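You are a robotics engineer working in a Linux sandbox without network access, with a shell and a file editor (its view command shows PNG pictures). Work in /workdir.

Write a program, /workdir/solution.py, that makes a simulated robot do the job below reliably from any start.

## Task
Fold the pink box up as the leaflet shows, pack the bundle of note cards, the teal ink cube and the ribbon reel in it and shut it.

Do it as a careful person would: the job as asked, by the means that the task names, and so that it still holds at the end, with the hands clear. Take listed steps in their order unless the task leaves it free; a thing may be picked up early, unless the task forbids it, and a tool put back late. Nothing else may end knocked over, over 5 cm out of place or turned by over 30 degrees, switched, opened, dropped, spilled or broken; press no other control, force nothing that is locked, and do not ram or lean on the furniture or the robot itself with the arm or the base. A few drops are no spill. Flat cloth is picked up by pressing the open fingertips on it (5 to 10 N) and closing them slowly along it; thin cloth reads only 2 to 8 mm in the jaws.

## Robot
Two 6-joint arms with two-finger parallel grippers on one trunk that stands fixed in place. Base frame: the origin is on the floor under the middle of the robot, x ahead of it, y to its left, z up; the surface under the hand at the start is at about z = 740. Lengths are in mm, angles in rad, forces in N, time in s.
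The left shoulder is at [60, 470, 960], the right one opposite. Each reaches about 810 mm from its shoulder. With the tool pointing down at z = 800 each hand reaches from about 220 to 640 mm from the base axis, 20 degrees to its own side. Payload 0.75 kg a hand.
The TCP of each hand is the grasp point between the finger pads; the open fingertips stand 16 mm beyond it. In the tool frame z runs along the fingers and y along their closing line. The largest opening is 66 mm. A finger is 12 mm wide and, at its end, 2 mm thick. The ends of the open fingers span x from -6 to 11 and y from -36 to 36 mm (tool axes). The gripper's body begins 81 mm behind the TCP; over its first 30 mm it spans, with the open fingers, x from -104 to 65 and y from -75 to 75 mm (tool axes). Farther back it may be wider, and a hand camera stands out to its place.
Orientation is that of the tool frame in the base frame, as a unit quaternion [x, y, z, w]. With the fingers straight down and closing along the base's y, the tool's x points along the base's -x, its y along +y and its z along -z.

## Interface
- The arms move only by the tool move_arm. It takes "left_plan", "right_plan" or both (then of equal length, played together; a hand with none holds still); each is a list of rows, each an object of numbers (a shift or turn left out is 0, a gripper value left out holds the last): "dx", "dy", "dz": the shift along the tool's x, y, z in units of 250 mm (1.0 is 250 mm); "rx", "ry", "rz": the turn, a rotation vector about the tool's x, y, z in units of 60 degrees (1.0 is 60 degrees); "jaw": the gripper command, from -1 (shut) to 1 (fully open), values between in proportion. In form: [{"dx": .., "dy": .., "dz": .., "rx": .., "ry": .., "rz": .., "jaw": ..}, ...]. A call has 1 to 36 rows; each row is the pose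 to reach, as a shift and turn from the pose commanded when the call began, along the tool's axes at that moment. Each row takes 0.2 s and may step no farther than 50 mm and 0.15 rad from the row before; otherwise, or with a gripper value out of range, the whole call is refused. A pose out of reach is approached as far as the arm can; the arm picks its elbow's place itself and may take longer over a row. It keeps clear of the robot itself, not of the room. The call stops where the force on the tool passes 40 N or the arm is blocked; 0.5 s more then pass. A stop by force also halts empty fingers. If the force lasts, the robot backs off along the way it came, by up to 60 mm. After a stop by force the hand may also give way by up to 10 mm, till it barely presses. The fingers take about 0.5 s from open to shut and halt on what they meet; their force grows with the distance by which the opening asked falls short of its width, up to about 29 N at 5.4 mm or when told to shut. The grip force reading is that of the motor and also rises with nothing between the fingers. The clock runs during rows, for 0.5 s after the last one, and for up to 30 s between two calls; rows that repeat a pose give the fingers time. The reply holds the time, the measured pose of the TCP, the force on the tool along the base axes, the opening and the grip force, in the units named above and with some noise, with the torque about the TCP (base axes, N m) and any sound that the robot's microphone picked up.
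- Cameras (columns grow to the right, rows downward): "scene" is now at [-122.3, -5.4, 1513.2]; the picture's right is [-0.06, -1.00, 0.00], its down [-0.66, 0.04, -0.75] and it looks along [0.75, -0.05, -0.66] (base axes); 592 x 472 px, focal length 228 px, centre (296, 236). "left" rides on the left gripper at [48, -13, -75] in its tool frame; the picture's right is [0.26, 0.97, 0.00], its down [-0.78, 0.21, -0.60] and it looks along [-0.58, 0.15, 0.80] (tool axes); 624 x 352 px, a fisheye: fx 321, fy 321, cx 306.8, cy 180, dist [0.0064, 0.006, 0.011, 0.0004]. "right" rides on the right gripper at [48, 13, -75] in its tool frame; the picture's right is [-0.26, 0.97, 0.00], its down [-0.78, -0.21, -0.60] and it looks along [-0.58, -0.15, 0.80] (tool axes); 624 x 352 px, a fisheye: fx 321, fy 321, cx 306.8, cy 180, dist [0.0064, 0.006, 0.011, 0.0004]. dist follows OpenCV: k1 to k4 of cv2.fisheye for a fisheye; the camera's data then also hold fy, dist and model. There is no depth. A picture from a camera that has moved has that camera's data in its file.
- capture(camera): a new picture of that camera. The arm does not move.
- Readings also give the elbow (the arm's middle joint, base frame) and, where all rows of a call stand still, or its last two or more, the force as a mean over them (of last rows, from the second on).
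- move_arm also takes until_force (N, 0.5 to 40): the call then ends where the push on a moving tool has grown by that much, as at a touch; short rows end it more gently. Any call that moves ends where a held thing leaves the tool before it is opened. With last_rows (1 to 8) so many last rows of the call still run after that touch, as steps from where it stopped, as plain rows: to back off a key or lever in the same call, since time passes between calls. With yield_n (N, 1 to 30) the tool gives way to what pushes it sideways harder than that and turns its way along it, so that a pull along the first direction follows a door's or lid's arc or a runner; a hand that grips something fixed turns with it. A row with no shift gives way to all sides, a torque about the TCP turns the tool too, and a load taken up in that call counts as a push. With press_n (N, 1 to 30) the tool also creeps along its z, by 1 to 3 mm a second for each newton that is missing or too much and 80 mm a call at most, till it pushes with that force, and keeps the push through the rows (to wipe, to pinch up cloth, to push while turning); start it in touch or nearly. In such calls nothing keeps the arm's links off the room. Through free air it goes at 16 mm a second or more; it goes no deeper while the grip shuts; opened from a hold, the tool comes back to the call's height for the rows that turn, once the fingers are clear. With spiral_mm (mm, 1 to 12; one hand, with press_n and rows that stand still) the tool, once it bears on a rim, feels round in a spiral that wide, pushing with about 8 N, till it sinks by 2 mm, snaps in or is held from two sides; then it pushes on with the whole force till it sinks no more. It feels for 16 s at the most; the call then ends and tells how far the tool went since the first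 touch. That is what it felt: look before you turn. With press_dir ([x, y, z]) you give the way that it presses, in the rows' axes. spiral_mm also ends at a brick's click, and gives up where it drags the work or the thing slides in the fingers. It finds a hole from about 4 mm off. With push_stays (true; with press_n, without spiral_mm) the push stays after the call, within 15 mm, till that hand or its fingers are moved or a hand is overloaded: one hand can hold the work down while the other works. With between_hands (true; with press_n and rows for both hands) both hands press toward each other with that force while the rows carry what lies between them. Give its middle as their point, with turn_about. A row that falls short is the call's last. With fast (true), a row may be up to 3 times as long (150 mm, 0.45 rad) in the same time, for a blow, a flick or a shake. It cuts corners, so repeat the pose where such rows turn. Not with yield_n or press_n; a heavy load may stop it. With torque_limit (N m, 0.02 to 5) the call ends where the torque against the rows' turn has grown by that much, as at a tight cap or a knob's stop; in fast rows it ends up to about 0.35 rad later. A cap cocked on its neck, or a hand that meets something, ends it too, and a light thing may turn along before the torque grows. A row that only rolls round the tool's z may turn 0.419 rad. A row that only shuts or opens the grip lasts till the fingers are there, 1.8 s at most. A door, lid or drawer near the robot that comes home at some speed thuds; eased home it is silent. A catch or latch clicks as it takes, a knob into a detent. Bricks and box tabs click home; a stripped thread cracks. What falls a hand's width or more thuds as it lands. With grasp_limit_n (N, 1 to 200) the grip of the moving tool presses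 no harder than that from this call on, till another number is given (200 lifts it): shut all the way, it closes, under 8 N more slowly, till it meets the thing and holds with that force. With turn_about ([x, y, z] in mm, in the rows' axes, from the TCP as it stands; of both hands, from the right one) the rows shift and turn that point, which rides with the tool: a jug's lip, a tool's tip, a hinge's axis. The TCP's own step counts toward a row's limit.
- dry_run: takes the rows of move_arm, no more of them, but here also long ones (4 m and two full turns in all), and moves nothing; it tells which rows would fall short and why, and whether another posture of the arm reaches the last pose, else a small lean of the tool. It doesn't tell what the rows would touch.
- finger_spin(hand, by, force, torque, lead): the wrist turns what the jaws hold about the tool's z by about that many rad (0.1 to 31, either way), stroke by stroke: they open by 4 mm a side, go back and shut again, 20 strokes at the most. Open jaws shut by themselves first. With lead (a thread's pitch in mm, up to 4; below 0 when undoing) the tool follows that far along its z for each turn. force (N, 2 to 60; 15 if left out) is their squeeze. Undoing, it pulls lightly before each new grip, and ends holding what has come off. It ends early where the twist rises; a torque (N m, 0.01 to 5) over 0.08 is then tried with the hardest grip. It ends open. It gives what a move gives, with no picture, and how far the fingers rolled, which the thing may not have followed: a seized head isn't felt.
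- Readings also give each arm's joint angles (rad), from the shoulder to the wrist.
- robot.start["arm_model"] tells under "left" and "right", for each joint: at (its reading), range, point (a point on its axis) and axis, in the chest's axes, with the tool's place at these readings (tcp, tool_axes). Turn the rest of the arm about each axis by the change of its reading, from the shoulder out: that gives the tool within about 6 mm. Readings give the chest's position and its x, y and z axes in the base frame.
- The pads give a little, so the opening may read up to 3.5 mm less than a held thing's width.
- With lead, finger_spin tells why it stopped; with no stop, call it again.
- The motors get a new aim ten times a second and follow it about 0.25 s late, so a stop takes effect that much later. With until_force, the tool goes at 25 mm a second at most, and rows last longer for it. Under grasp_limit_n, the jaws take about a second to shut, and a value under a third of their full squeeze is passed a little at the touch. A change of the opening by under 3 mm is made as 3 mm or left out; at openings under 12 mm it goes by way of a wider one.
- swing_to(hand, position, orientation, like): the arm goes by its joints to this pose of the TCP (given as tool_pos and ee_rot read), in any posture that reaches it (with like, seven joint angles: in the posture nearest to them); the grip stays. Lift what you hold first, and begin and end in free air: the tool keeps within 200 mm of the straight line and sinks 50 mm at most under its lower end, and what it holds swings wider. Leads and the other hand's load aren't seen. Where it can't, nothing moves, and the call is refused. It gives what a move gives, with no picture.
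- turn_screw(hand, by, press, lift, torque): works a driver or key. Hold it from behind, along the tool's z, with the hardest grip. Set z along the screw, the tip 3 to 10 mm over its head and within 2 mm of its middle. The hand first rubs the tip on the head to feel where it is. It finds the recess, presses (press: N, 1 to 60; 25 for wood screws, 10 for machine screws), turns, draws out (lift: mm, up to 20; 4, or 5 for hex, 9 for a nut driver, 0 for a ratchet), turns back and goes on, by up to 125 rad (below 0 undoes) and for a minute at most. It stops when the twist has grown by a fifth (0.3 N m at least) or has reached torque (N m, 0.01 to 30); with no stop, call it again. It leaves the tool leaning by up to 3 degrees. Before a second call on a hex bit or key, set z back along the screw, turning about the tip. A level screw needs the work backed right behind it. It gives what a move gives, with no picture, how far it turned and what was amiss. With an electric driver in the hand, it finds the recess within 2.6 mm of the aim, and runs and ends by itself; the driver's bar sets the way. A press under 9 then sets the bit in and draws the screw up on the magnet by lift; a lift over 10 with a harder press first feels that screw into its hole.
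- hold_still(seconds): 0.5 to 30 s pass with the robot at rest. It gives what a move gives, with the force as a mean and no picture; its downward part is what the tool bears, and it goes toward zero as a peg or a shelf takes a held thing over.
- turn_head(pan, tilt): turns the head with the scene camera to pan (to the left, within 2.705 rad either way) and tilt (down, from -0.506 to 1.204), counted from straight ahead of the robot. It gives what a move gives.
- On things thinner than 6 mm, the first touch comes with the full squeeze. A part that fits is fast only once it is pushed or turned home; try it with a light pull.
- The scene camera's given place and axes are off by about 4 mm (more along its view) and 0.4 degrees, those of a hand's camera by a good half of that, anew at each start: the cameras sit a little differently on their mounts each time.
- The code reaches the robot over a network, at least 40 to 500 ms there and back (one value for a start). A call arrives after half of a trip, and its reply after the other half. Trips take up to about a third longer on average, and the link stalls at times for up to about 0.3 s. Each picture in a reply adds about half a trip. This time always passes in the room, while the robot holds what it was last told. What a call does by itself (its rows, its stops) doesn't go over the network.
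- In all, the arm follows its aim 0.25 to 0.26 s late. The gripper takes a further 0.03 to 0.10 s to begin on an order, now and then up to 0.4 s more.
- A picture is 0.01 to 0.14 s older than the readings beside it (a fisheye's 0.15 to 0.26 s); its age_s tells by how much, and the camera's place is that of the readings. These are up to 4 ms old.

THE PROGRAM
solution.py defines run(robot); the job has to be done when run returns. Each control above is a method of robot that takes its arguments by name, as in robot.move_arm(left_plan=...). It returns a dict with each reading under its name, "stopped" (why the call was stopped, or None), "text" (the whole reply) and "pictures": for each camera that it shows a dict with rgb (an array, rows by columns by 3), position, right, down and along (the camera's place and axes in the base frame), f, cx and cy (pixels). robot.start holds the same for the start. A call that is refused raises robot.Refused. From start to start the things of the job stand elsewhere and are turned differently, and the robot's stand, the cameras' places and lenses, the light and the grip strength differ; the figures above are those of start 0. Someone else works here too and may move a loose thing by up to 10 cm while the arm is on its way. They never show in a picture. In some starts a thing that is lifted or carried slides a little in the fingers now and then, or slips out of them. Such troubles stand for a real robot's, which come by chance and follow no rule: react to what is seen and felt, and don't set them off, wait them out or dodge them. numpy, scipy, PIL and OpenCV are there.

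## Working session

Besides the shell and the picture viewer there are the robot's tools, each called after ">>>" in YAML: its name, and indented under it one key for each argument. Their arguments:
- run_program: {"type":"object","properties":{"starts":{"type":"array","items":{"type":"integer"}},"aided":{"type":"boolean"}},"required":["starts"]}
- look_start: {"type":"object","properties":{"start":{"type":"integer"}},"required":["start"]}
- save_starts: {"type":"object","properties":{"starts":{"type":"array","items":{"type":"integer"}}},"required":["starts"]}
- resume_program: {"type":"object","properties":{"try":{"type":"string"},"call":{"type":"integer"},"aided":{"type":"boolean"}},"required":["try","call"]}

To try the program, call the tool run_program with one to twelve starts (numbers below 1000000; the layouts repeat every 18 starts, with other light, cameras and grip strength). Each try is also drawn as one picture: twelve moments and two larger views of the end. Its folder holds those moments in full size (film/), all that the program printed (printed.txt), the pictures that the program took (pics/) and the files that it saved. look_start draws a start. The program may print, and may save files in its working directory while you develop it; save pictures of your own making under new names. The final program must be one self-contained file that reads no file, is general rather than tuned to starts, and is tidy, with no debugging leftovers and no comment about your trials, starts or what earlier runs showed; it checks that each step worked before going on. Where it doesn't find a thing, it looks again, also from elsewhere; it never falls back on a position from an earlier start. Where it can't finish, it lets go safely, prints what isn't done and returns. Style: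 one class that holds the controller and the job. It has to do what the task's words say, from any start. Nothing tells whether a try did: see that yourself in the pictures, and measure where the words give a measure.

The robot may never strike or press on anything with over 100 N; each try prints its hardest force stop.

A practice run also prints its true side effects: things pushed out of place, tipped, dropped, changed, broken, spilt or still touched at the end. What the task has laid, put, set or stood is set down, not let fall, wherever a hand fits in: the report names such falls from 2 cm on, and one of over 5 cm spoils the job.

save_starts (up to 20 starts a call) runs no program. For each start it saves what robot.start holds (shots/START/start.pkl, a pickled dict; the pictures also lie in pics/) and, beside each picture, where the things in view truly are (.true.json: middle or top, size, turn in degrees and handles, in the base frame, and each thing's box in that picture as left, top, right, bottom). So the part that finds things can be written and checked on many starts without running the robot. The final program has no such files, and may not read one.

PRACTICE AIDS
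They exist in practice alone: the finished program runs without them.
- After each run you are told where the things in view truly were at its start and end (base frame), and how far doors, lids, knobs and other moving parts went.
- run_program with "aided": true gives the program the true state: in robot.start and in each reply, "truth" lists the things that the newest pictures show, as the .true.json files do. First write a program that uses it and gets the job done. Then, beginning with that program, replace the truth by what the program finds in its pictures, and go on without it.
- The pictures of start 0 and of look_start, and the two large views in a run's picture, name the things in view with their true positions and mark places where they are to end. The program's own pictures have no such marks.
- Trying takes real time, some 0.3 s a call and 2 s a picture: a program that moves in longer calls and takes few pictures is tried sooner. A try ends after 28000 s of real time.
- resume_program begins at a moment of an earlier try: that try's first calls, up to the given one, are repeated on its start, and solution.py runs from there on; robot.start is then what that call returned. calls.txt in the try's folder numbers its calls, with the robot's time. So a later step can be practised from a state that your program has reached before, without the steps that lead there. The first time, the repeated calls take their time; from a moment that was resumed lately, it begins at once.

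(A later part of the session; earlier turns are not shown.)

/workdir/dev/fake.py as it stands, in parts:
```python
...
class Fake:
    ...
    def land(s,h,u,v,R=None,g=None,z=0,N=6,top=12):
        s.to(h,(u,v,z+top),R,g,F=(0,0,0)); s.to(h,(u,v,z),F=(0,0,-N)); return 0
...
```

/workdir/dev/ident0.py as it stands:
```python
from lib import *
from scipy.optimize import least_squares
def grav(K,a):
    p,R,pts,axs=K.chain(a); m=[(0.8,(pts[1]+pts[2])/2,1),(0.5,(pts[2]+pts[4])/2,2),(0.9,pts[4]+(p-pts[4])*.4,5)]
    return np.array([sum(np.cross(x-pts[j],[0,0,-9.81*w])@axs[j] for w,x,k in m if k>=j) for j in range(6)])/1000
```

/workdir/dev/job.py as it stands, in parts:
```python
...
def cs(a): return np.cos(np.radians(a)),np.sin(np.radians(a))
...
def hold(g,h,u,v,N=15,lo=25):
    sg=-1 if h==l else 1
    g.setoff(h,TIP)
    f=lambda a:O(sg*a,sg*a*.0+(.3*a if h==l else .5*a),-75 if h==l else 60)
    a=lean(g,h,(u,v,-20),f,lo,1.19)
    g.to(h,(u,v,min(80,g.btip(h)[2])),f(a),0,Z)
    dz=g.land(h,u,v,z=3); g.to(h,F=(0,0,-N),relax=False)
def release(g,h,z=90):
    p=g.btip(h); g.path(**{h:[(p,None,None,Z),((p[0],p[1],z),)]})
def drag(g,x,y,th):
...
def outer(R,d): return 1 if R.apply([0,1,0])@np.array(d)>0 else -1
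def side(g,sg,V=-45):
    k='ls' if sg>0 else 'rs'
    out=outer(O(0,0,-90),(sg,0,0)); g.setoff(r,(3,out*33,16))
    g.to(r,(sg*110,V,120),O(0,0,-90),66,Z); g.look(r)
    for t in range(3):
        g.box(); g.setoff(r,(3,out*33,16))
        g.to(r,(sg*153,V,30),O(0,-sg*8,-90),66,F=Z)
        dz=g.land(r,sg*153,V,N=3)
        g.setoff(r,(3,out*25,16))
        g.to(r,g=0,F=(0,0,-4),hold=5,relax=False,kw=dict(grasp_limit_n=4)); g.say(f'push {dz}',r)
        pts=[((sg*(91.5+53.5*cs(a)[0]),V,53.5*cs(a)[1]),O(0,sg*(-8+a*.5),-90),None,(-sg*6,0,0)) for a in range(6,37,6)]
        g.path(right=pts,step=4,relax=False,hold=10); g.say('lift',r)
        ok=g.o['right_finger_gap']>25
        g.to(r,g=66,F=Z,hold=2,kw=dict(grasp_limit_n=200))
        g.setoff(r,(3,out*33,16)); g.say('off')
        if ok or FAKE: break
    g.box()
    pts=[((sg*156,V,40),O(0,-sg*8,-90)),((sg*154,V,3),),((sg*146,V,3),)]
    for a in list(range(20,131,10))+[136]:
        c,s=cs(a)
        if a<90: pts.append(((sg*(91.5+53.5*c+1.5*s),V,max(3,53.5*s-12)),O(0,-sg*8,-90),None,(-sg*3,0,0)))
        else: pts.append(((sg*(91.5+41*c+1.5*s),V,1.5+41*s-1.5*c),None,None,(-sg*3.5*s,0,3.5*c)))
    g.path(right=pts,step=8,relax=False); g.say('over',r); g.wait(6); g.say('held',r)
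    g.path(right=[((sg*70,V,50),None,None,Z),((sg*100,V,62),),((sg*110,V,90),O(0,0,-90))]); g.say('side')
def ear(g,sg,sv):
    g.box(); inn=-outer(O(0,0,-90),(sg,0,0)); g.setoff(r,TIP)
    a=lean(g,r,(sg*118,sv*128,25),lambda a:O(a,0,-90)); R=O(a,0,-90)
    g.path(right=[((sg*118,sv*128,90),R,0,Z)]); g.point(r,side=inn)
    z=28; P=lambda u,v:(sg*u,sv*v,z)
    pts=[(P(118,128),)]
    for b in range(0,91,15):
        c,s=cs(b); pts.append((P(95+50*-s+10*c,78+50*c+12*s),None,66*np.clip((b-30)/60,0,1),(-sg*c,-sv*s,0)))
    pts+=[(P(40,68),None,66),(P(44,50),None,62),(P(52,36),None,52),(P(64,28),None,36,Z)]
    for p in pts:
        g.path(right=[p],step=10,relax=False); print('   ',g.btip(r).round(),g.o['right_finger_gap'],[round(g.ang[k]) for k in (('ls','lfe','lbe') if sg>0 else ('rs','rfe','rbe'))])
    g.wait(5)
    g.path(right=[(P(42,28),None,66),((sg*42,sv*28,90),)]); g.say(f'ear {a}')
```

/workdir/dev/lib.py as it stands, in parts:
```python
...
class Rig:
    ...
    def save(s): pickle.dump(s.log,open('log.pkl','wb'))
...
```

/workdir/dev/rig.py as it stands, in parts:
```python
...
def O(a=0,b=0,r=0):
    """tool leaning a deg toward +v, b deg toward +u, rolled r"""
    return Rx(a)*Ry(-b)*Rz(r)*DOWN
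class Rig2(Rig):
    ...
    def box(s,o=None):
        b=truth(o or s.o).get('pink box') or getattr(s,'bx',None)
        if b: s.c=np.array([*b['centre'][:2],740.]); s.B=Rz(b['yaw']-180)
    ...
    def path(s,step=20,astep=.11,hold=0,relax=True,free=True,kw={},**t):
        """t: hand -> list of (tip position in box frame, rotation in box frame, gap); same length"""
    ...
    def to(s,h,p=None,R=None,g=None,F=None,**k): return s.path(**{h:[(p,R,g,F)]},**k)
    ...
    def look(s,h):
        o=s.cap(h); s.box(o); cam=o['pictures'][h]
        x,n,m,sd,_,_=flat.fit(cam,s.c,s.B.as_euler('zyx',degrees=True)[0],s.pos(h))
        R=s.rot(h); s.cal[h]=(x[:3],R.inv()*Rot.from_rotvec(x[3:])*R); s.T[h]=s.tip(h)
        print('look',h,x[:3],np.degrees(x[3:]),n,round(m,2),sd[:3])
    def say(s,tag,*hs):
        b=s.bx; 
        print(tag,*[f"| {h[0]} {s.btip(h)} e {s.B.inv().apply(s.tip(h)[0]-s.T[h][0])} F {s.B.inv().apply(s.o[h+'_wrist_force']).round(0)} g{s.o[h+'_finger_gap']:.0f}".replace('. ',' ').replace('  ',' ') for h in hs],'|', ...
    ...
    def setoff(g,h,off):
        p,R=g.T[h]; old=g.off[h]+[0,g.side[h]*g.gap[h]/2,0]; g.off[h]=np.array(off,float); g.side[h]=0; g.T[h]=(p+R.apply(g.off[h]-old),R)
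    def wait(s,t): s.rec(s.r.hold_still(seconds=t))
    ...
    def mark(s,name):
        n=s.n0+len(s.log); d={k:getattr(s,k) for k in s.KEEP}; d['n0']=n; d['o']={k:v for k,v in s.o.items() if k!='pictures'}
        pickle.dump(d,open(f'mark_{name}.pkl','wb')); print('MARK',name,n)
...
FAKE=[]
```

View /workdir/dev/v/a.png

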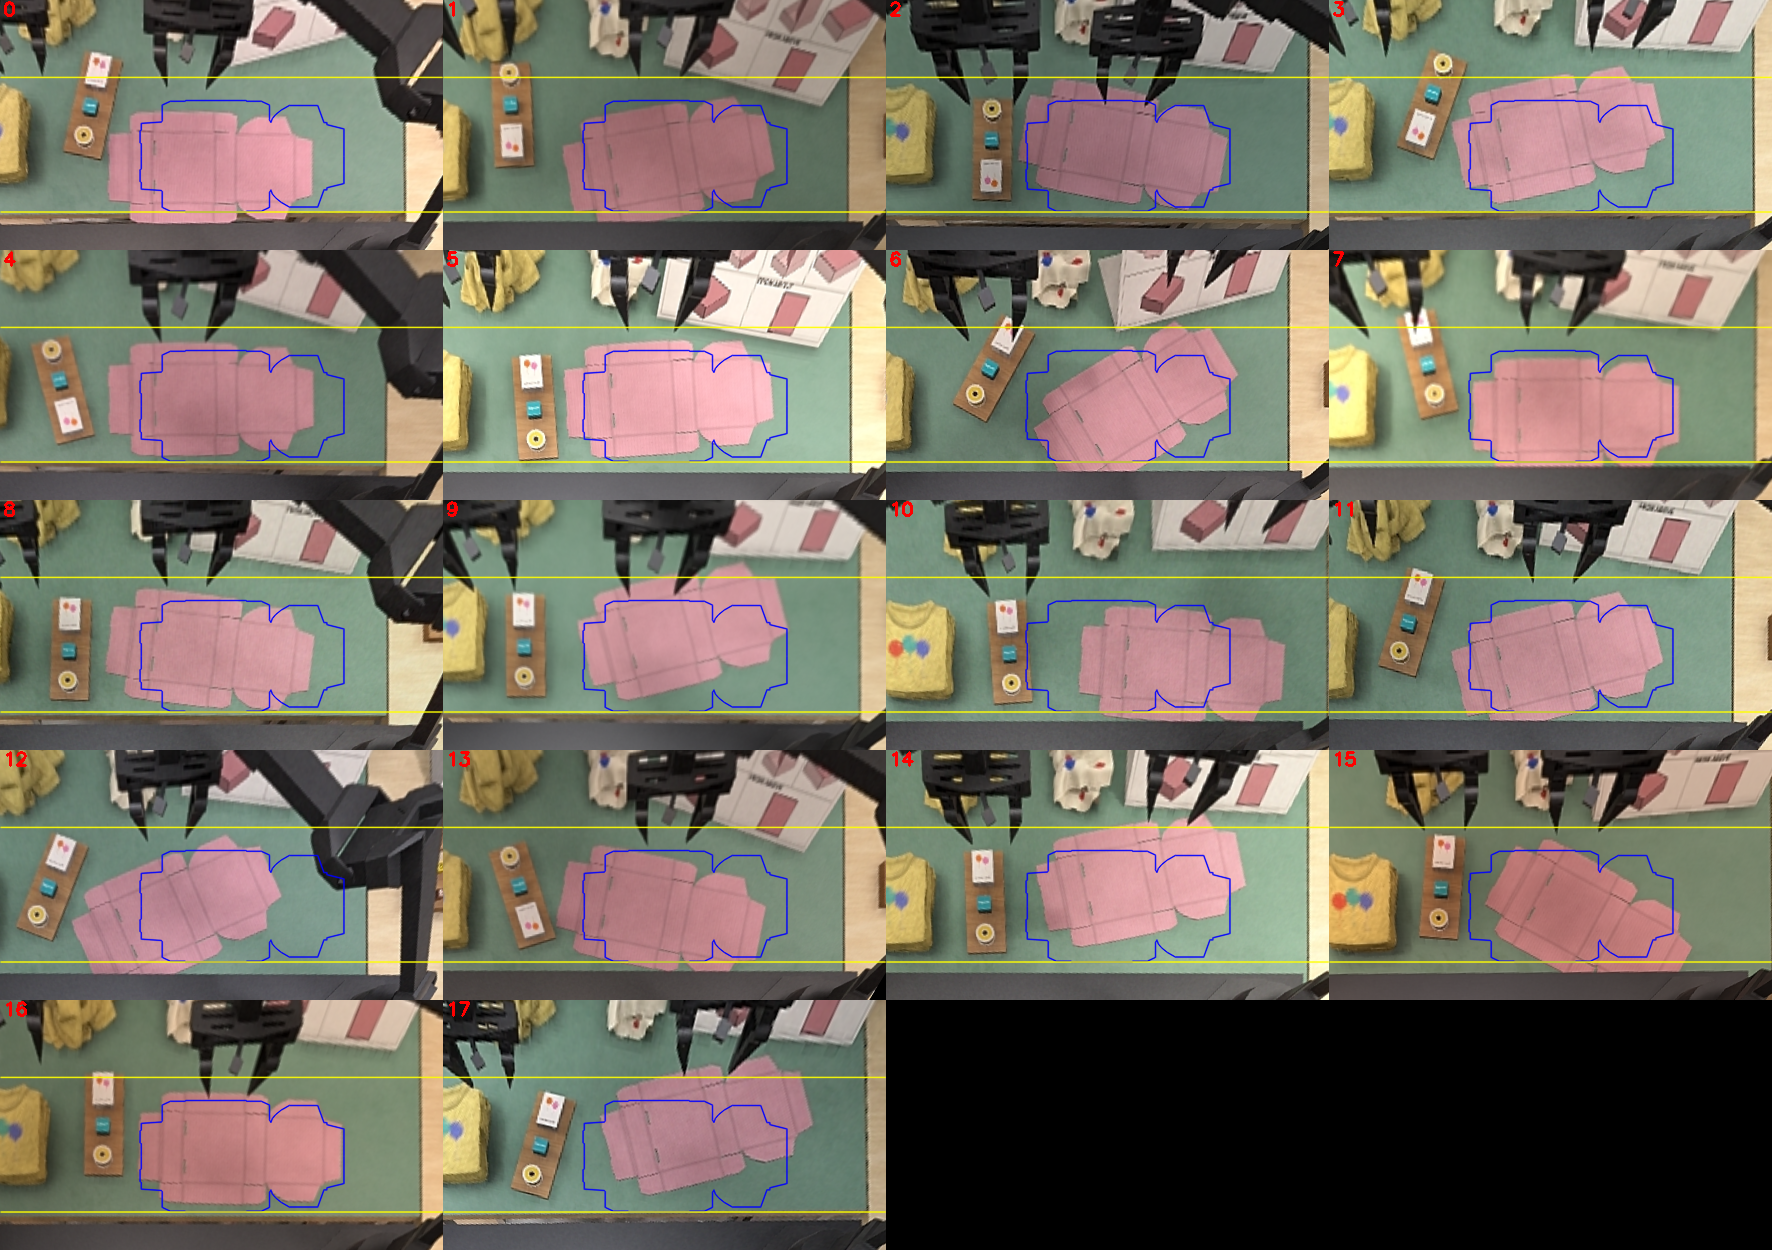

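```bash
cd /workdir; python3 - <<'E'
s=open('dev/job.py').read()
i=s.index("def side("); j=s.index("def ear(")
s=s[:i]+'''def side(g,sg):
    k='ls' if sg>0 else 'rs'; V=10
    R=O(10,-sg*6,-90-10*sg); out=outer(R,(sg,0,0)); g.setoff(r,(3,out*33,16))
    g.to(r,(sg*130,V-20,120),O(0,0,-90),66,Z); g.look(r)
    for t in range(3):
        g.box()
        g.to(r,(sg*153,V,30),R,66,F=Z)
        dz=g.land(r,sg*153,V,N=3,top=8)
        g.to(r,(sg*143,V,0),F=(-sg*7,0,-3),step=3,relax=False)
        pts=[]
        for a in (10,20,30,40):
            c,s=cs(a); L=51.5-5*min(a,20)/20-a/20
            pts.append(((sg*(91.5+L*c),V,53*s),None,None,(-sg*6*c,0,-6*s+a/20)))
        g.path(right=pts,step=2.5,relax=False,hold=10); g.say(f'lift {dz}',r)
        g.path(right=[((sg*152,V,34),None,None,Z)]); g.say('off')
        if g.ang[k]>10 or FAKE: break
    g.box(); V=-45; R=O(0,-sg*6,-90)
    pts=[((sg*156,V,34),R),((sg*154,V,4),),((sg*146,V,4),)]
    for a in list(range(20,131,10))+[136]:
        c,s=cs(a)
        if a<90: pts.append(((sg*(91.5+53.5*c+1.5*s),V,max(4,53.5*s-12)),None,None,(-sg*3,0,0)))
        else: pts.append(((sg*(91.5+41*c+1.5*s),V,1.5+41*s-1.5*c),None,None,(-sg*3.5*s,0,3.5*c)))
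    g.path(right=pts,step=8,relax=False); g.say('over',r); g.wait(6); g.say('held',r)
    g.path(right=[((sg*70,V,50),None,None,Z),((sg*100,V,62),),((sg*120,V,90),O(0,0,-90))]); g.say('side')
'''+s[j:]
open('dev/job.py','w').write(s)
E
cat > solution.py <<'E'
import sys; sys.path.insert(0,'/workdir/dev')
from job import *
def run(robot):
    g=Rig2(robot)
    try: job(g)
    finally: g.save()
def job(g):
    drag(g,403,-162,0); g.mark('drag')
    g.look(l); hold(g,l,-20,45,17)
    side(g,1); release(g,l,30); g.box(); hold(g,l,10,45,17); side(g,-1); g.mark('sides')
    ear(g,1,-1); ear(g,-1,-1); g.mark('backears')
    release(g,l); hold(g,l,0,180)
    ear(g,1,1); ear(g,-1,1); g.mark('ears')
E
python3 dev/fake.py 5
```

```text
fake done 101 calls 179 s
```

```bash
cd /workdir; ls; ls dev; cat solution.py; cat dev/job.py
```

```text
dev
pics
runs
shots
solution.py
start0
__pycache__
fake.py
flat.py
ident.py
ident0.py
ident2.py
jerr.py
job.py
lay.py
lib.py
mont.py
play.py
rect.py
rig.py
top.py
v
import sys; sys.path.insert(0,'/workdir/dev')
from job import *
def run(robot):
    g=Rig2(robot)
    try: job(g)
    finally: g.save()
def job(g):
    drag(g,403,-162,0); g.mark('drag')
    g.look(l); hold(g,l,-20,45,17)
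    side(g,1); release(g,l,30); g.box(); hold(g,l,10,45,17); side(g,-1); g.mark('sides')
    ear(g,1,-1); ear(g,-1,-1); g.mark('backears')
    release(g,l); hold(g,l,0,180)
    ear(g,1,1); ear(g,-1,1); g.mark('ears')
from rig import *
l,r=H; Z=(0,0,0)
def cs(a): return np.cos(np.radians(a)),np.sin(np.radians(a))
def lean(g,h,p,f,lo=0,m=1.14):
    """least lean from lo on at which f(lean) reaches p with room to spare"""
    for a in range(lo,56,2):
        try:
            q=g.ikt(h,g.W(*p),g.B*f(a),g.qnow(h),g.gap[h])
            if q[1]<m and q[2]>.3: return a
        except RuntimeError: pass
    raise RuntimeError(f'no lean {p}')
def hold(g,h,u,v,N=15,lo=25):
    sg=-1 if h==l else 1
    g.setoff(h,TIP)
    f=lambda a:O(sg*a,sg*a*.0+(.3*a if h==l else .5*a),-75 if h==l else 60)
    a=lean(g,h,(u,v,-20),f,lo,1.19)
    g.to(h,(u,v,min(80,g.btip(h)[2])),f(a),0,Z)
    dz=g.land(h,u,v,z=3); g.to(h,F=(0,0,-N),relax=False)
def release(g,h,z=90):
    p=g.btip(h); g.path(**{h:[(p,None,None,Z),((p[0],p[1],z),)]})
def drag(g,x,y,th):
    pts={l:(0,150,3),r:(0,-200,3)}
    g.path(left=[((0,150,110),O(-25,8,-75),0)],right=[((0,-200,130),O(0,0,-90),0)])
    for h in H: g.look(h)
    for h in H: g.land(h,*pts[h][:2],z=3)
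    c=np.array([x,y,740.]); B=Rz(th)
    for k in range(2):
        t={}
        for h in H:
            p=g.B.inv().apply(c+B.apply(pts[h])-g.c); d=p-pts[h] ; d/=np.linalg.norm(d)+2
            if k: p=p+(np.array(pts[h])-g.btip(h))*[-1,-1,0]
            t[h]=[(None,None,None,(0,0,-7)),(p,None,None,3*d+[0,0,-7])]
        g.path(**t,step=8,relax=False); g.box(); g.say('drag')
        if FAKE: g.c,g.B=c,B; break
        if np.linalg.norm(g.c-c)<6: break
    g.path(**{h:[(g.btip(h),None,None,Z),(g.btip(h)+[0,0,110],)] for h in H}); g.box(); g.say('dragged')
def outer(R,d): return 1 if R.apply([0,1,0])@np.array(d)>0 else -1
def side(g,sg):
    k='ls' if sg>0 else 'rs'; V=10
    R=O(10,-sg*6,-90-10*sg); out=outer(R,(sg,0,0)); g.setoff(r,(3,out*33,16))
    g.to(r,(sg*130,V-20,120),O(0,0,-90),66,Z); g.look(r)
    for t in range(3):
        g.box()
        g.to(r,(sg*153,V,30),R,66,F=Z)
        dz=g.land(r,sg*153,V,N=3,top=8)
        g.to(r,(sg*143,V,0),F=(-sg*7,0,-3),step=3,relax=False)
        pts=[]
        for a in (10,20,30,40):
            c,s=cs(a); L=51.5-5*min(a,20)/20-a/20
            pts.append(((sg*(91.5+L*c),V,53*s),None,None,(-sg*6*c,0,-6*s+a/20)))
        g.path(right=pts,step=2.5,relax=False,hold=10); g.say(f'lift {dz}',r)
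        g.path(right=[((sg*152,V,34),None,None,Z)]); g.say('off')
        if g.ang[k]>10 or FAKE: break
    g.box(); V=-45; R=O(0,-sg*6,-90)
    pts=[((sg*156,V,34),R),((sg*154,V,4),),((sg*146,V,4),)]
    for a in list(range(20,131,10))+[136]:
        c,s=cs(a)
        if a<90: pts.append(((sg*(91.5+53.5*c+1.5*s),V,max(4,53.5*s-12)),None,None,(-sg*3,0,0)))
        else: pts.append(((sg*(91.5+41*c+1.5*s),V,1.5+41*s-1.5*c),None,None,(-sg*3.5*s,0,3.5*c)))
    g.path(right=pts,step=8,relax=False); g.say('over',r); g.wait(6); g.say('held',r)
    g.path(right=[((sg*70,V,50),None,None,Z),((sg*100,V,62),),((sg*120,V,90),O(0,0,-90))]); g.say('side')
def ear(g,sg,sv):
    g.box(); inn=-outer(O(0,0,-90),(sg,0,0)); g.setoff(r,TIP)
    a=lean(g,r,(sg*118,sv*128,25),lambda a:O(a,0,-90)); R=O(a,0,-90)
    g.path(right=[((sg*118,sv*128,90),R,0,Z)]); g.point(r,side=inn)
    z=28; P=lambda u,v:(sg*u,sv*v,z)
    pts=[(P(118,128),)]
    for b in range(0,91,15):
        c,s=cs(b); pts.append((P(95+50*-s+10*c,78+50*c+12*s),None,66*np.clip((b-30)/60,0,1),(-sg*c,-sv*s,0)))
    pts+=[(P(40,68),None,66),(P(44,50),None,62),(P(52,36),None,52),(P(64,28),None,36,Z)]
    for p in pts:
        g.path(right=[p],step=10,relax=False); print('   ',g.btip(r).round(),g.o['right_finger_gap'],[round(g.ang[k]) for k in (('ls','lfe','lbe') if sg>0 else ('rs','rfe','rbe'))])
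    g.wait(5)
    g.path(right=[(P(42,28),None,66),((sg*42,sv*28,90),)]); g.say(f'ear {a}')
```

```bash
cd /workdir; cat dev/rig.py; cat dev/lib.py; cat dev/fake.py
```

```text
from lib import *
import flat,collections
from ident0 import grav
SAG=np.array([0,-3.3,-1.5,-7,-4,0])/1000
PLAY=np.array([2.8,9.5,4.5,3.1,3.2,3.8])/1000
PLAYG=np.array([0,1.65,1.1,0,0,0])/1000
COMP=np.array([6,3.8,3,28,8,28])/1e6
TIP=np.array([3,0,16.])
def O(a=0,b=0,r=0):
    """tool leaning a deg toward +v, b deg toward +u, rolled r"""
    return Rx(a)*Ry(-b)*Rz(r)*DOWN
class Rig2(Rig):
    def __init__(s,robot,model=None):
        super().__init__(robot); s.K=kins(robot.start if 'arm_model' in robot.start else pickle.load(open('/workdir/shots/0/start.pkl','rb')))
        s.cal={h:(np.zeros(3),Rot.identity()) for h in H}   # true = read + dp ; Rtrue = Rread*dR
        s.gap={h:s.o[h+'_finger_gap'] for h in H}
        s.off={h:TIP.copy() for h in H}; s.side={h:0 for h in H}
        s.T={h:s.tip(h) for h in H}
        s.c=np.zeros(3); s.B=Rot.identity(); s.box(s.o); s.ang=collections.defaultdict(float); s.F={h:np.zeros(3) for h in H}
        s.lead={h:np.zeros((2,6)) for h in H}
        if s.o['t']==0:
            for h in H: s.P[h]=s.P[h]+[0,0,2.5]; s.R[h]=DOWN
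    def rec(s,o,tag=''):
        super().rec(o,tag)
        if 'truth' in o: s.ang.update({''.join(w[0] for w in k.split()):v['now'] for k,v in truth(o).items() if 'now' in v}); s.bx=truth(o).get('pink box',getattr(s,'bx',None))
    def box(s,o=None):
        b=truth(o or s.o).get('pink box') or getattr(s,'bx',None)
        if b: s.c=np.array([*b['centre'][:2],740.]); s.B=Rz(b['yaw']-180)
    def W(s,*p): return s.c+s.B.apply(p)
    def tip(s,h):
        R=s.rot(h)*s.cal[h][1]; return s.pos(h)+s.cal[h][0]+R.apply(s.off[h]+[0,s.side[h]*s.o[h+'_finger_gap']/2,0]),R
    def point(s,h,side=0,x=3,z=16):
        p,R=s.T[h]; new=np.array([x,0,z],float); s.T[h]=(p+R.apply(new-s.off[h]+[0,(side-s.side[h])*s.gap[h]/2,0]),R); s.off[h]=new; s.side[h]=side
    def btip(s,h): return s.B.inv().apply(s.tip(h)[0]-s.c)
    def ikt(s,h,p,R,q,g):
        q,e=s.K[h].ik(p-R.apply(s.off[h]+[0,s.side[h]*max(g,0)/2,0])-s.cal[h][0],R*s.cal[h][1].inv(),q)
        if e>1: raise RuntimeError(f'{h} unreachable {s.B.inv().apply(p-s.c)} {e:.0f} {np.round(q,2).tolist()}')
        return q
    def qnow(s,h): return s.K[h].ik(s.pos(h),s.rot(h),joints(s.o,h))[0]
    def path(s,step=20,astep=.11,hold=0,relax=True,free=True,kw={},**t):
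        """t: hand -> list of (tip position in box frame, rotation in box frame, gap); same length"""
        m=len(next(iter(t.values()))); D={h:[] for h in t}
        for i in range(m):
            n=1; seg={}
            for h,v in t.items():
                p,R,g,F=(list(v[i])+[None]*3)[:4]; p0,R0=s.T[h]; F=s.F[h] if F is None else s.B.apply(F)
                p=p0 if p is None else s.W(*p); R=R0 if R is None else s.B*R
                w=(R0.inv()*R).as_rotvec(); g=s.gap[h] if g is None else g
                seg[h]=(p0,R0,p,w,s.gap[h],g,s.F[h],F); s.T[h]=(p,R); s.gap[h]=g; n=max(n,int(np.ceil(np.linalg.norm(F-s.F[h])/4))); s.F[h]=F
                n=max(n,int(np.ceil(max(np.linalg.norm(p-p0)/step,np.linalg.norm(w)/astep))))
            for h,(p0,R0,p,w,g0,g,F0,F) in seg.items():
                D[h]+=[(p0+(p-p0)*k/n,R0*Rot.from_rotvec(w*k/n),g0+(g-g0)*k/n,F0+(F-F0)*k/n) for k in range(1,n+1)]
        plans={}; SG={}; Q={}
        for h,d in D.items():
            qp=s.qnow(h); sg=np.zeros(6); pl=[]; lo,hi=s.lead[h]
            def pose(q,sg,g):
                _,_,pts,axs=s.K[h].chain(q); tau=(np.cross(p-pts,F)*axs).sum(1)
                G=grav(s.K[h],q); pc,R,_,_=s.K[h].chain(q+COMP*tau+SAG*G+sg*(PLAY+PLAYG*np.abs(G-tau/1000))+lo+(hi-lo)*(sg+1)/2); return (pc,Rot.from_matrix(R),g)
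            for p,R,g,F in d+[d[-1]]*(1+hold):
                q=s.ikt(h,p,R,qp,g); sg=np.clip(sg+(q-qp)/.002,-1,1); qp=q
                pl.append(pose(q,sg,g))
            if relax: pl.append(pose(q,0*sg,g))
            Q[h]=q; plans[h]=pl; SG[h]=sg
        o=s.rows(plans,**kw)
        if o['stopped'] or 'out of reach' in o['text']:
            for h in (H if o['stopped'] else D): s.P[h],s.R[h]=s.pos(h),s.rot(h); s.T[h]=s.tip(h); s.lead[h]*=0; s.F[h]=np.zeros(3)
        elif free:
            for h in D:
                if s.F[h].any(): continue
                e=Q[h]-s.qnow(h); sg=SG[h]; w=np.abs(sg)>.9
                s.lead[h]+=np.clip(e,-.01,.01)*w*np.array([.3-.15*sg,.3+.15*sg])
        for l in o['text'].split('\n'):
            if not l.startswith(('left_','right_','chest','head','t:','right joints','left joints','stops so')): print('  !!',l)
        return o
    def to(s,h,p=None,R=None,g=None,F=None,**k): return s.path(**{h:[(p,R,g,F)]},**k)
    def fix(s,h,n=2,tol=.8):
        for _ in range(n):
            if np.linalg.norm(s.tip(h)[0]-s.T[h][0])<tol: break
            s.path(**{h:[(None,)]})
    def look(s,h):
        o=s.cap(h); s.box(o); cam=o['pictures'][h]
        x,n,m,sd,_,_=flat.fit(cam,s.c,s.B.as_euler('zyx',degrees=True)[0],s.pos(h))
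        R=s.rot(h); s.cal[h]=(x[:3],R.inv()*Rot.from_rotvec(x[3:])*R); s.T[h]=s.tip(h)
        print('look',h,x[:3],np.degrees(x[3:]),n,round(m,2),sd[:3])
    def say(s,tag,*hs):
        b=s.bx; 
        print(tag,*[f"| {h[0]} {s.btip(h)} e {s.B.inv().apply(s.tip(h)[0]-s.T[h][0])} F {s.B.inv().apply(s.o[h+'_wrist_force']).round(0)} g{s.o[h+'_finger_gap']:.0f}".replace('. ',' ').replace('  ',' ') for h in hs],'|',*[int(a) for a in b['centre']],int(b['yaw']%360-180),f"t{b['tilt']}"*(b['tilt']>0),' '.join(f'{k}={v:.0f}' for k,v in s.ang.items() if abs(v)>.5))
    def land(s,h,u,v,R=None,g=None,z=0,N=5,top=12):
        """comes down on a surface of nominal height z and takes that as the height"""
        s.to(h,(u,v,z+top),R,g,F=(0,0,0)); s.fix(h,1,1.5)
        aim=z-2
        for _ in range(3):
            s.to(h,(u,v,aim),F=(0,0,-N),step=3,relax=False); p=s.btip(h)
            if p[2]>aim+.5: break
            aim=p[2]-2.5
        s.cal[h]=(s.cal[h][0]+[0,0,z-p[2]],s.cal[h][1]); s.T[h]=(s.W(u,v,z),s.T[h][1])
        return round(p[2]-z,1)
    def setoff(g,h,off):
        p,R=g.T[h]; old=g.off[h]+[0,g.side[h]*g.gap[h]/2,0]; g.off[h]=np.array(off,float); g.side[h]=0; g.T[h]=(p+R.apply(g.off[h]-old),R)
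    def wait(s,t): s.rec(s.r.hold_still(seconds=t))
    KEEP='P R cal gap off side T c B ang F lead bx'.split()
    def mark(s,name):
        n=s.n0+len(s.log); d={k:getattr(s,k) for k in s.KEEP}; d['n0']=n; d['o']={k:v for k,v in s.o.items() if k!='pictures'}
        pickle.dump(d,open(f'mark_{name}.pkl','wb')); print('MARK',name,n)
    def load(s,f):
        for k,v in pickle.load(open(f,'rb')).items(): setattr(s,k,v)
    n0=0
FAKE=[]
import numpy as np, cv2, pickle, json
from scipy.spatial.transform import Rotation as Rot, Slerp
np.set_printoptions(precision=1, suppress=True, linewidth=200)
H=('left','right')
DOWN=Rot.from_quat([0,1,0,0])
def Rx(a): return Rot.from_euler('x',a,degrees=True)
def Ry(a): return Rot.from_euler('y',a,degrees=True)
def Rz(a): return Rot.from_euler('z',a,degrees=True)
def project(cam,X):
    X=np.asarray(X,float)-cam['position']
    x,y,z=X@np.array(cam['right']),X@np.array(cam['down']),X@np.array(cam['along'])
    if cam.get('model')=='fisheye':
        r=np.hypot(x,y)+1e-9; t=np.arctan2(r,z); k=cam['dist']; t2=t*t
        s=t*(1+t2*(k[0]+t2*(k[1]+t2*(k[2]+t2*k[3]))))/r
        return np.stack([cam['cx']+cam['f']*x*s,cam['cy']+cam['fy']*y*s],-1)
    return np.stack([cam['cx']+cam['f']*x/z,cam['cy']+cam['f']*y/z],-1)
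def rays(cam,uv):
    uv=np.asarray(uv,float)
    x=(uv[...,0]-cam['cx'])/cam['f']; y=(uv[...,1]-cam['cy'])/cam.get('fy',cam['f'])
    if cam.get('model')=='fisheye':
        d=np.hypot(x,y)+1e-9; t=d.copy(); k=cam['dist']
        for _ in range(8):
            t2=t*t; t=d/(1+t2*(k[0]+t2*(k[1]+t2*(k[2]+t2*k[3]))))
        s=np.sin(t)/d; x,y,z=x*s,y*s,np.cos(t)
    else: z=np.ones_like(x)
    return x[...,None]*np.array(cam['right'])+y[...,None]*np.array(cam['down'])+z[...,None]*np.array(cam['along'])
def loadpic(f):
    c=json.load(open(f[:-4]+'.json'))
    for k in('position','right','down','along'): c[k]=np.array(c[k])
    c['rgb']=cv2.imread(f)[...,::-1].copy(); return c
class Rig:
    def __init__(s,robot):
        s.r=robot; s.o=robot.start; s.log=[]
        s.P={h:np.array(s.o[h+'_tool_pos']) for h in H}
        s.R={h:Rot.from_quat(s.o[h+'_ee_rot']) for h in H}
        s.J={h:1. for h in H}
    def rec(s,o,tag=''):
        s.o=o
        s.log.append(dict(tag=tag,o={k:v for k,v in o.items()},P=dict(s.P),R={h:s.R[h].as_quat() for h in H}))
    def save(s): pickle.dump(s.log,open('log.pkl','wb'))
    def pos(s,h): return np.array(s.o[h+'_tool_pos'])
    def rot(s,h): return Rot.from_quat(s.o[h+'_ee_rot'])
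    def rows(s,plans,**kw):
        """plans: hand -> list of (p,R,gap or None)"""
        n=len(next(iter(plans.values())))
        for a in range(0,n,36):
            args={}
            for h,pl in plans.items():
                rr=[]
                for p,R,g in pl[a:a+36]:
                    d=s.R[h].inv().apply(p-s.P[h])/250; w=(s.R[h].inv()*R).as_rotvec()/np.radians(60)
                    row=dict(zip(('dx','dy','dz','rx','ry','rz'),map(float,np.r_[d,w])))
                    if g is not None: row['jaw']=float(np.clip(g/33-1,-1,1))
                    rr.append(row)
                args[h+'_plan']=rr
            o=s.r.move_arm(**args,**kw)
            for h,pl in plans.items(): s.P[h],s.R[h]=np.array(pl[a:a+36][-1][0],float),pl[a:a+36][-1][1]
            s.rec(o,'move')
            if o['stopped']: print('STOPPED',o['stopped']); break
        return o
    def go(s,step=30,astep=0.12,hold=0,kw={},**t):
        """t: hand=(p,R,gap)"""
        n=1; T={}
        for h,v in t.items():
            p,R,g=(list(v)+[None,None])[:3]
            p=s.P[h] if p is None else np.array(p,float); R=s.R[h] if R is None else R
            w=(s.R[h].inv()*R).as_rotvec(); T[h]=(p,w,g)
            n=max(n,int(np.ceil(max(np.linalg.norm(p-s.P[h])/step,np.linalg.norm(w)/astep))))
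        plans={h:[(s.P[h]+(p-s.P[h])*min(1,k/n),s.R[h]*Rot.from_rotvec(w*min(1,k/n)),g) for k in range(1,n+1+hold)] for h,(p,w,g) in T.items()}
        return s.rows(plans,**kw)
    def cap(s,c):
        o=s.r.capture(camera=c)
        s.log.append(dict(tag='cap',o=o,P=dict(s.P),R={h:s.R[h].as_quat() for h in H}))
        return o
    def state(s,h):
        o=s.o
        return f"{h} cmd {s.P[h]} err {s.pos(h)-s.P[h]} rerr {np.degrees((s.rot(h)*s.R[h].inv()).as_rotvec())} F {np.array(o[h+'_wrist_force'])} gap {o[h+'_finger_gap']}"
def truth(o):
    return {t['name'].replace('pink box ',''):t for t in o['truth']}
def angles(o):
    T=truth(o)
    b=T.get('pink box')
    return (f"box {b['centre']} {b['yaw']} t{b['tilt']} " if b else '')+' '.join(f"{''.join(w[0] for w in k.split())}={v['now']:.0f}" for k,v in T.items() if 'now' in v)

class Kin:
    IDX=[0,1,3,4,5,6]
    def __init__(s,m,chest):
        i=s.IDX
        s.at=np.array(m['at'])[i]; s.rng=np.array(m['range'])[i]; s.pt=np.array(m['point'])[i]+chest
        s.ax=np.array(m['axis'])[i]; s.ax/=np.linalg.norm(s.ax,axis=1)[:,None]
        s.tcp=np.array(m['tcp'])+chest; s.R0=Rot.from_matrix(np.array(m['tool_axes']).T).as_matrix()
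    def chain(s,q):
        R=np.eye(3); t=np.zeros(3); pts=[];axs=[]
        for k in range(6):
            a=R@s.ax[k]; p=R@s.pt[k]+t; pts.append(p);axs.append(a)
            M=cv2.Rodrigues(a*(q[k]-s.at[k]))[0]; R=M@R; t=M@(t-p)+p
        return R@s.tcp+t,R@s.R0,np.array(pts),np.array(axs)
    def jac(s,q):
        p,R,pts,axs=s.chain(q)
        return p,R,np.vstack([np.cross(axs,p-pts).T,axs.T])
    def ik(s,p,R,q):
        q=np.array(q,float); R=R.as_matrix(); w=np.array([1,1,1,200,200,200.])
        for _ in range(60):
            p0,R0,J=s.jac(q); e=np.r_[p-p0,cv2.Rodrigues(R@R0.T)[0].ravel()]*w; J=J*w[:,None]
            if np.linalg.norm(e)<.05: break
            d=np.linalg.solve(J.T@J+25*np.eye(6),J.T@e); d*=min(1,.3/np.abs(d).max())
            q=np.clip(q+d,s.rng[:,0],s.rng[:,1])
        return q,np.linalg.norm(e)
def kins(start): return {h:Kin(start['arm_model'][h],np.array(start['chest position'])) for h in H}
def joints(o,h): return np.array(o[h+'_joint angles'])[Kin.IDX]
def frame(z,y):
    z=np.array(z,float); z/=np.linalg.norm(z); y=np.array(y,float); y-=z*(y@z); y/=np.linalg.norm(y)
    return Rot.from_matrix(np.array([np.cross(y,z),y,z]).T)
"""Kinematic stand-in: checks reach and row limits of a script without the simulator."""
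import sys,runpy,os,io,contextlib; sys.path.insert(0,'/workdir/dev')
from lib import *
class Fake:
    class Refused(Exception): pass
    def __init__(s,n,log=None):
        s.start=pickle.load(open(f'/workdir/shots/{n%18}/start.pkl','rb'))
        s.start['truth']=json.load(open(f'/workdir/shots/{n%18}/pics/000_scene.true.json'))['things']
        s.K=kins(s.start); s.q={h:joints(s.start,h) for h in H}; s.t=0;s.calls=0
        s.P={h:np.array(s.start[h+'_tool_pos'])+[0,0,5] for h in H}; s.R={h:DOWN for h in H}; s.g={h:66 for h in H}
    def reply(s):
        o=dict(s.start); o['text']='t: 0'; o['t']=s.t; s.calls+=1
        for h in H:
            s.q[h],e=s.K[h].ik(s.P[h],s.R[h],s.q[h])
            o[h+'_tool_pos']=list(s.P[h]); o[h+'_ee_rot']=list(s.R[h].as_quat()); o[h+'_joint angles']=list(np.insert(s.q[h],2,0)); o[h+'_finger_gap']=s.g[h]
        return o
    def move_arm(s,**k):
        for h in H:
            rows=k.get(h+'_plan')
            if not rows: continue
            assert len(rows)<=36; P0,R0=s.P[h],s.R[h]
            for r in rows:
                p=P0+R0.apply([r[a]*250 for a in('dx','dy','dz')]); R=R0*Rot.from_rotvec([r[a]*np.radians(60) for a in('rx','ry','rz')])
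                assert np.linalg.norm(p-s.P[h])<=50 and (s.R[h].inv()*R).magnitude()<=.15,(h,p-s.P[h],(s.R[h].inv()*R).magnitude())
                s.P[h],s.R[h]=p,R; s.q[h],e=s.K[h].ik(p,R,s.q[h])
                if e>1: print('SHORT',h,p,e,file=sys.stderr)
                if 'jaw' in r: s.g[h]=(r['jaw']+1)*33
            n=len(rows)
        s.t+=.2*n+.6; return s.reply()
    def capture(s,camera):
        o=s.reply(); o['pictures']={camera:s.start['pictures'][camera]}; return o
    def hold_still(s,seconds): return s.reply()
    def turn_head(s,**k): return s.reply()
if __name__=='__main__':
    import rig; box0=rig.Rig2.box; rig.Rig2.look=lambda s,h:None; rig.Rig2.save=lambda s:None
    def land(s,h,u,v,R=None,g=None,z=0,N=6,top=12):
        s.to(h,(u,v,z+top),R,g,F=(0,0,0)); s.to(h,(u,v,z),F=(0,0,-N)); return 0
    rig.Rig2.land=land; rig.Rig2.mark=lambda s,n:None; rig.Rig2.box=lambda s,o=None: None if hasattr(s,'bx') else box0(s,o); rig.FAKE.append(1)
    f=Fake(int(sys.argv[1]))
    with contextlib.redirect_stdout(io.StringIO()):
        try: runpy.run_path('/workdir/solution.py')['run'](f)
        except RuntimeError as e:
            import traceback; print([ (x.lineno) for x in traceback.extract_tb(e.__traceback__) if 'solution' in x.filename],e,file=sys.stderr)
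    print('fake done',f.calls,'calls',round(f.t),'s')
```

```bash
cd /workdir; python3 dev/fake.py 5
```

```text
fake done 101 calls 179 s
```

View /workdir/start0/pics/000_scene.png

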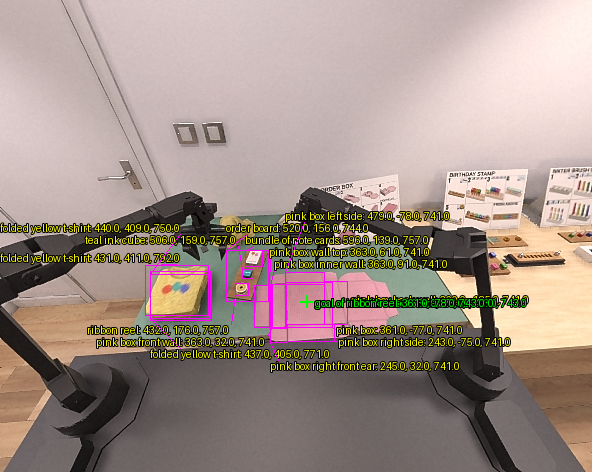

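>>> run_program:
  starts: [5]
  aided: true

```text
start 5: the program crashed; ended at 214 s after 102 calls; force stops 1, the hardest at 40 N; side effects: order box is still touched; order box right side is still touched; order box right back ear is still touched; picture: runs/037_start5/film.png
truly, at the start (base frame, mm): pink box middle [409.0, -114.0, 741.0], turned -176.0 degrees; bundle of note cards middle [460.0, 163.0, 757.0], turned -86.0 degrees; pink box inside top [409.0, -116.0, 743.0], turned -176.0 degrees; teal ink cube middle [369.0, 157.0, 757.0], turned -86.0 degrees; ribbon reel middle [293.0, 151.0, 757.0], turned -86.0 degrees; order board middle [383.0, 158.0, 744.0], turned -86.0 degrees; folded yellow t-shirt middle [381.0, 411.0, 792.0], turned -90.0 degrees; pink box inner wall middle [398.0, 53.0, 741.0], turned to -0.0 degrees (shut 90.0, open 0.0); folded yellow t-shirt middle [387.0, 405.0, 771.0], turned -89.0 degrees; pink box wall top middle [400.0, 23.0, 741.0], turned to -0.0 degrees (shut 90.0, open 0.0); pink box right side middle [291.0, -122.0, 741.0], turned to 0.0 degrees (shut 90.0, open 0.0); pink box right front ear middle [284.0, -15.0, 741.0], turned to -0.0 degrees (shut 90.0, open 0.0); folded yellow t-shirt middle [390.0, 409.0, 750.0], turned -91.0 degrees; pink box front wall middle [402.0, -6.0, 741.0], turned to -0.0 degrees (shut 90.0, open 0.0); pink box right back ear middle [298.0, -230.0, 741.0], turned to 0.0 degrees (shut 90.0, open 0.0); pink box left front ear middle [520.0, 1.0, 741.0], turned to -0.0 degrees (shut 90.0, open 0.0)
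truly, at the end (base frame, mm): pink box middle [453.0, -73.0, 765.0], turned 180.0 degrees; bundle of note cards middle [460.0, 185.0, 757.0], turned -87.0 degrees; pink box inside top [453.0, -74.0, 767.0], turned 180.0 degrees; teal ink cube middle [369.0, 179.0, 757.0], turned -86.0 degrees; ribbon reel middle [293.0, 175.0, 757.0], turned -86.0 degrees; pink box right back ear middle [374.0, -178.0, 813.0], turned to -4.0 degrees (shut 90.0, open 0.0); pink box right side middle [375.0, -71.0, 804.0], turned to 107.3 degrees (shut 90.0, open 0.0); pink box back wall middle [454.0, -181.0, 772.0], turned to -2.1 degrees (shut 90.0, open 0.0); pink box right lid wing middle [349.0, -287.0, 793.0], turned to 0.2 degrees (shut 90.0, open 0.0); pink box left side middle [554.0, -71.0, 774.0], turned to 76.1 degrees (shut 90.0, open 0.0); pink box left back ear middle [555.0, -178.0, 781.0], turned to -0.3 degrees (shut 90.0, open 0.0); pink box front wall middle [452.0, 35.0, 758.0], turned to 2.0 degrees (shut 90.0, open 0.0); pink box right front ear middle [373.0, 36.0, 797.0], turned to -1.2 degrees (shut 90.0, open 0.0); pink box lid middle [454.0, -284.0, 774.0], turned to -0.9 degrees (shut 90.0, open 0.0); pink box wall top middle [452.0, 65.0, 757.0], turned to 0.6 degrees (shut 90.0, open 0.0); pink box left front ear middle [553.0, 36.0, 766.0], turned to -1.1 degrees (shut 90.0, open 0.0)
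truly, parts that move: pink box inner wall turns from 90 (shut) to 0 (open) degrees: -0 at the start, -0 to 0.1 on the way, 0.1 at the end; pink box wall top turns from 90 (shut) to 0 (open) degrees: -0 at the start, -0.1 to 0.6 on the way, 0.6 at the end; pink box right side turns from 90 (shut) to 0 (open) degrees: 0 at the start, 0 to 140.2 on the way, 107.3 at the end; pink box right front ear turns from 90 (shut) to 0 (open) degrees: -0 at the start, -11.5 to -0 on the way, -1.2 at the end; pink box front wall turns from 90 (shut) to 0 (open) degrees: -0 at the start, -0 to 2 on the way, 2 at the end; pink box right back ear turns from 90 (shut) to 0 (open) degrees: 0 at the start, -11.5 to 11.4 on the way, -4 at the end; pink box left front ear turns from 90 (shut) to 0 (open) degrees: -0 at the start, -1.2 to -0 on the way, -1.1 at the end; pink box lid turns from 90 (shut) to 0 (open) degrees: 0 at the start, -0.9 to 5.5 on the way, -0.9 at the end
=74
side | 427 -154 741 3  rs=82 ls=74
MARK sides 71
    [ 117. -128.   24.] 0.0 [73, 0, 0]
    [ 104. -127.   27.] 0.0 [79, 0, 5]
    [  91. -128.   28.] 0.0 [91, 0, 8]
    [  79. -128.   28.] 0.0 [99, 0, 13]
    [  69. -128.   28.] 16.0 [110, 0, 13]
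    [  64. -120.   30.] 32.6 [113, 0, 12]
    [  58. -113.   31.] 48.6 [117, -1, 12]
    [ 49. -92.  30.] 65.3 [128, -1, 0]
    [ 44. -71.  31.] 65.3 [134, -1, 0]
    [ 47. -52.  31.] 61.9 [132, -1, 0]
    [ 56. -38.  31.] 51.7 [122, -1, 0]
    [ 67. -30.  29.] 35.7 [109, -1, 0]
ear 0 | 413 -159 741 -1  fw=1 lfe=-1 rs=82 ls=77
    [-119. -127.   29.] 0.0 [82, 0, 0]
    [-105. -128.   28.] 0.0 [91, 0, 7]
    [ -93. -129.   28.] 0.0 [102, 0, 10]
    [ -82. -129.   27.] 0.0 [114, 0, 11]
    [ -72. -125.   27.] 15.6 [126, -2, 11]
    [ -60. -123.   26.] 32.3 [128, -2, 11]
    [ -52. -120.   26.] 47.9 [129, -2, 11]
STOPPED stopped in row 3 (right hand): the force on the tool passed its limit at 40 N (the readings are from after the stop); the commanded pose is now the measured one
  !! stopped in row 3 (right hand): the force on the tool passed its limit at 40 N (the readings are from after the stop); the commanded pose is now the measured one
    [ -45. -112.   26.] 65.6 [128, -2, 10]
    [-37. -77.  29.] 66.0 [117, -1, 11]
    [-42. -54.  29.] 61.9 [117, -1, 10]
    [-50. -38.  29.] 52.0 [116, -1, 8]
    [-63. -27.  30.] 36.0 [116, -1, 7]
ear 0 | 453 -73 765 0 t11 wt=1 fw=2 l=-1 rfe=-1 bw=-2 lfe=-1 rbe=-4 rs=107 ls=76
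MARK backears 101
Traceback (most recent call last):
  File "solution.py", line 5, in run
    try: job(g)
         ~~~^^^
  File "solution.py", line 12, in job
    release(g,l); hold(g,l,0,180)
    ~~~~~~~^^^^^
  File "/workdir/dev/job.py", line 20, in release
    p=g.btip(h); g.path(**{h:[(p,None,None,Z),((p[0],p[1],z),)]})
                 ~~~~~~^^^^^^^^^^^^^^^^^^^^^^^^^^^^^^^^^^^^^^^^^^
  File "/workdir/dev/rig.py", line 64, in path
    o=s.rows(plans,**kw)
  File "/workdir/dev/lib.py", line 56, in rows
    o=s.r.move_arm(**args,**kw)
Refused: row 3 steps farther than a row can; nothing moved
```

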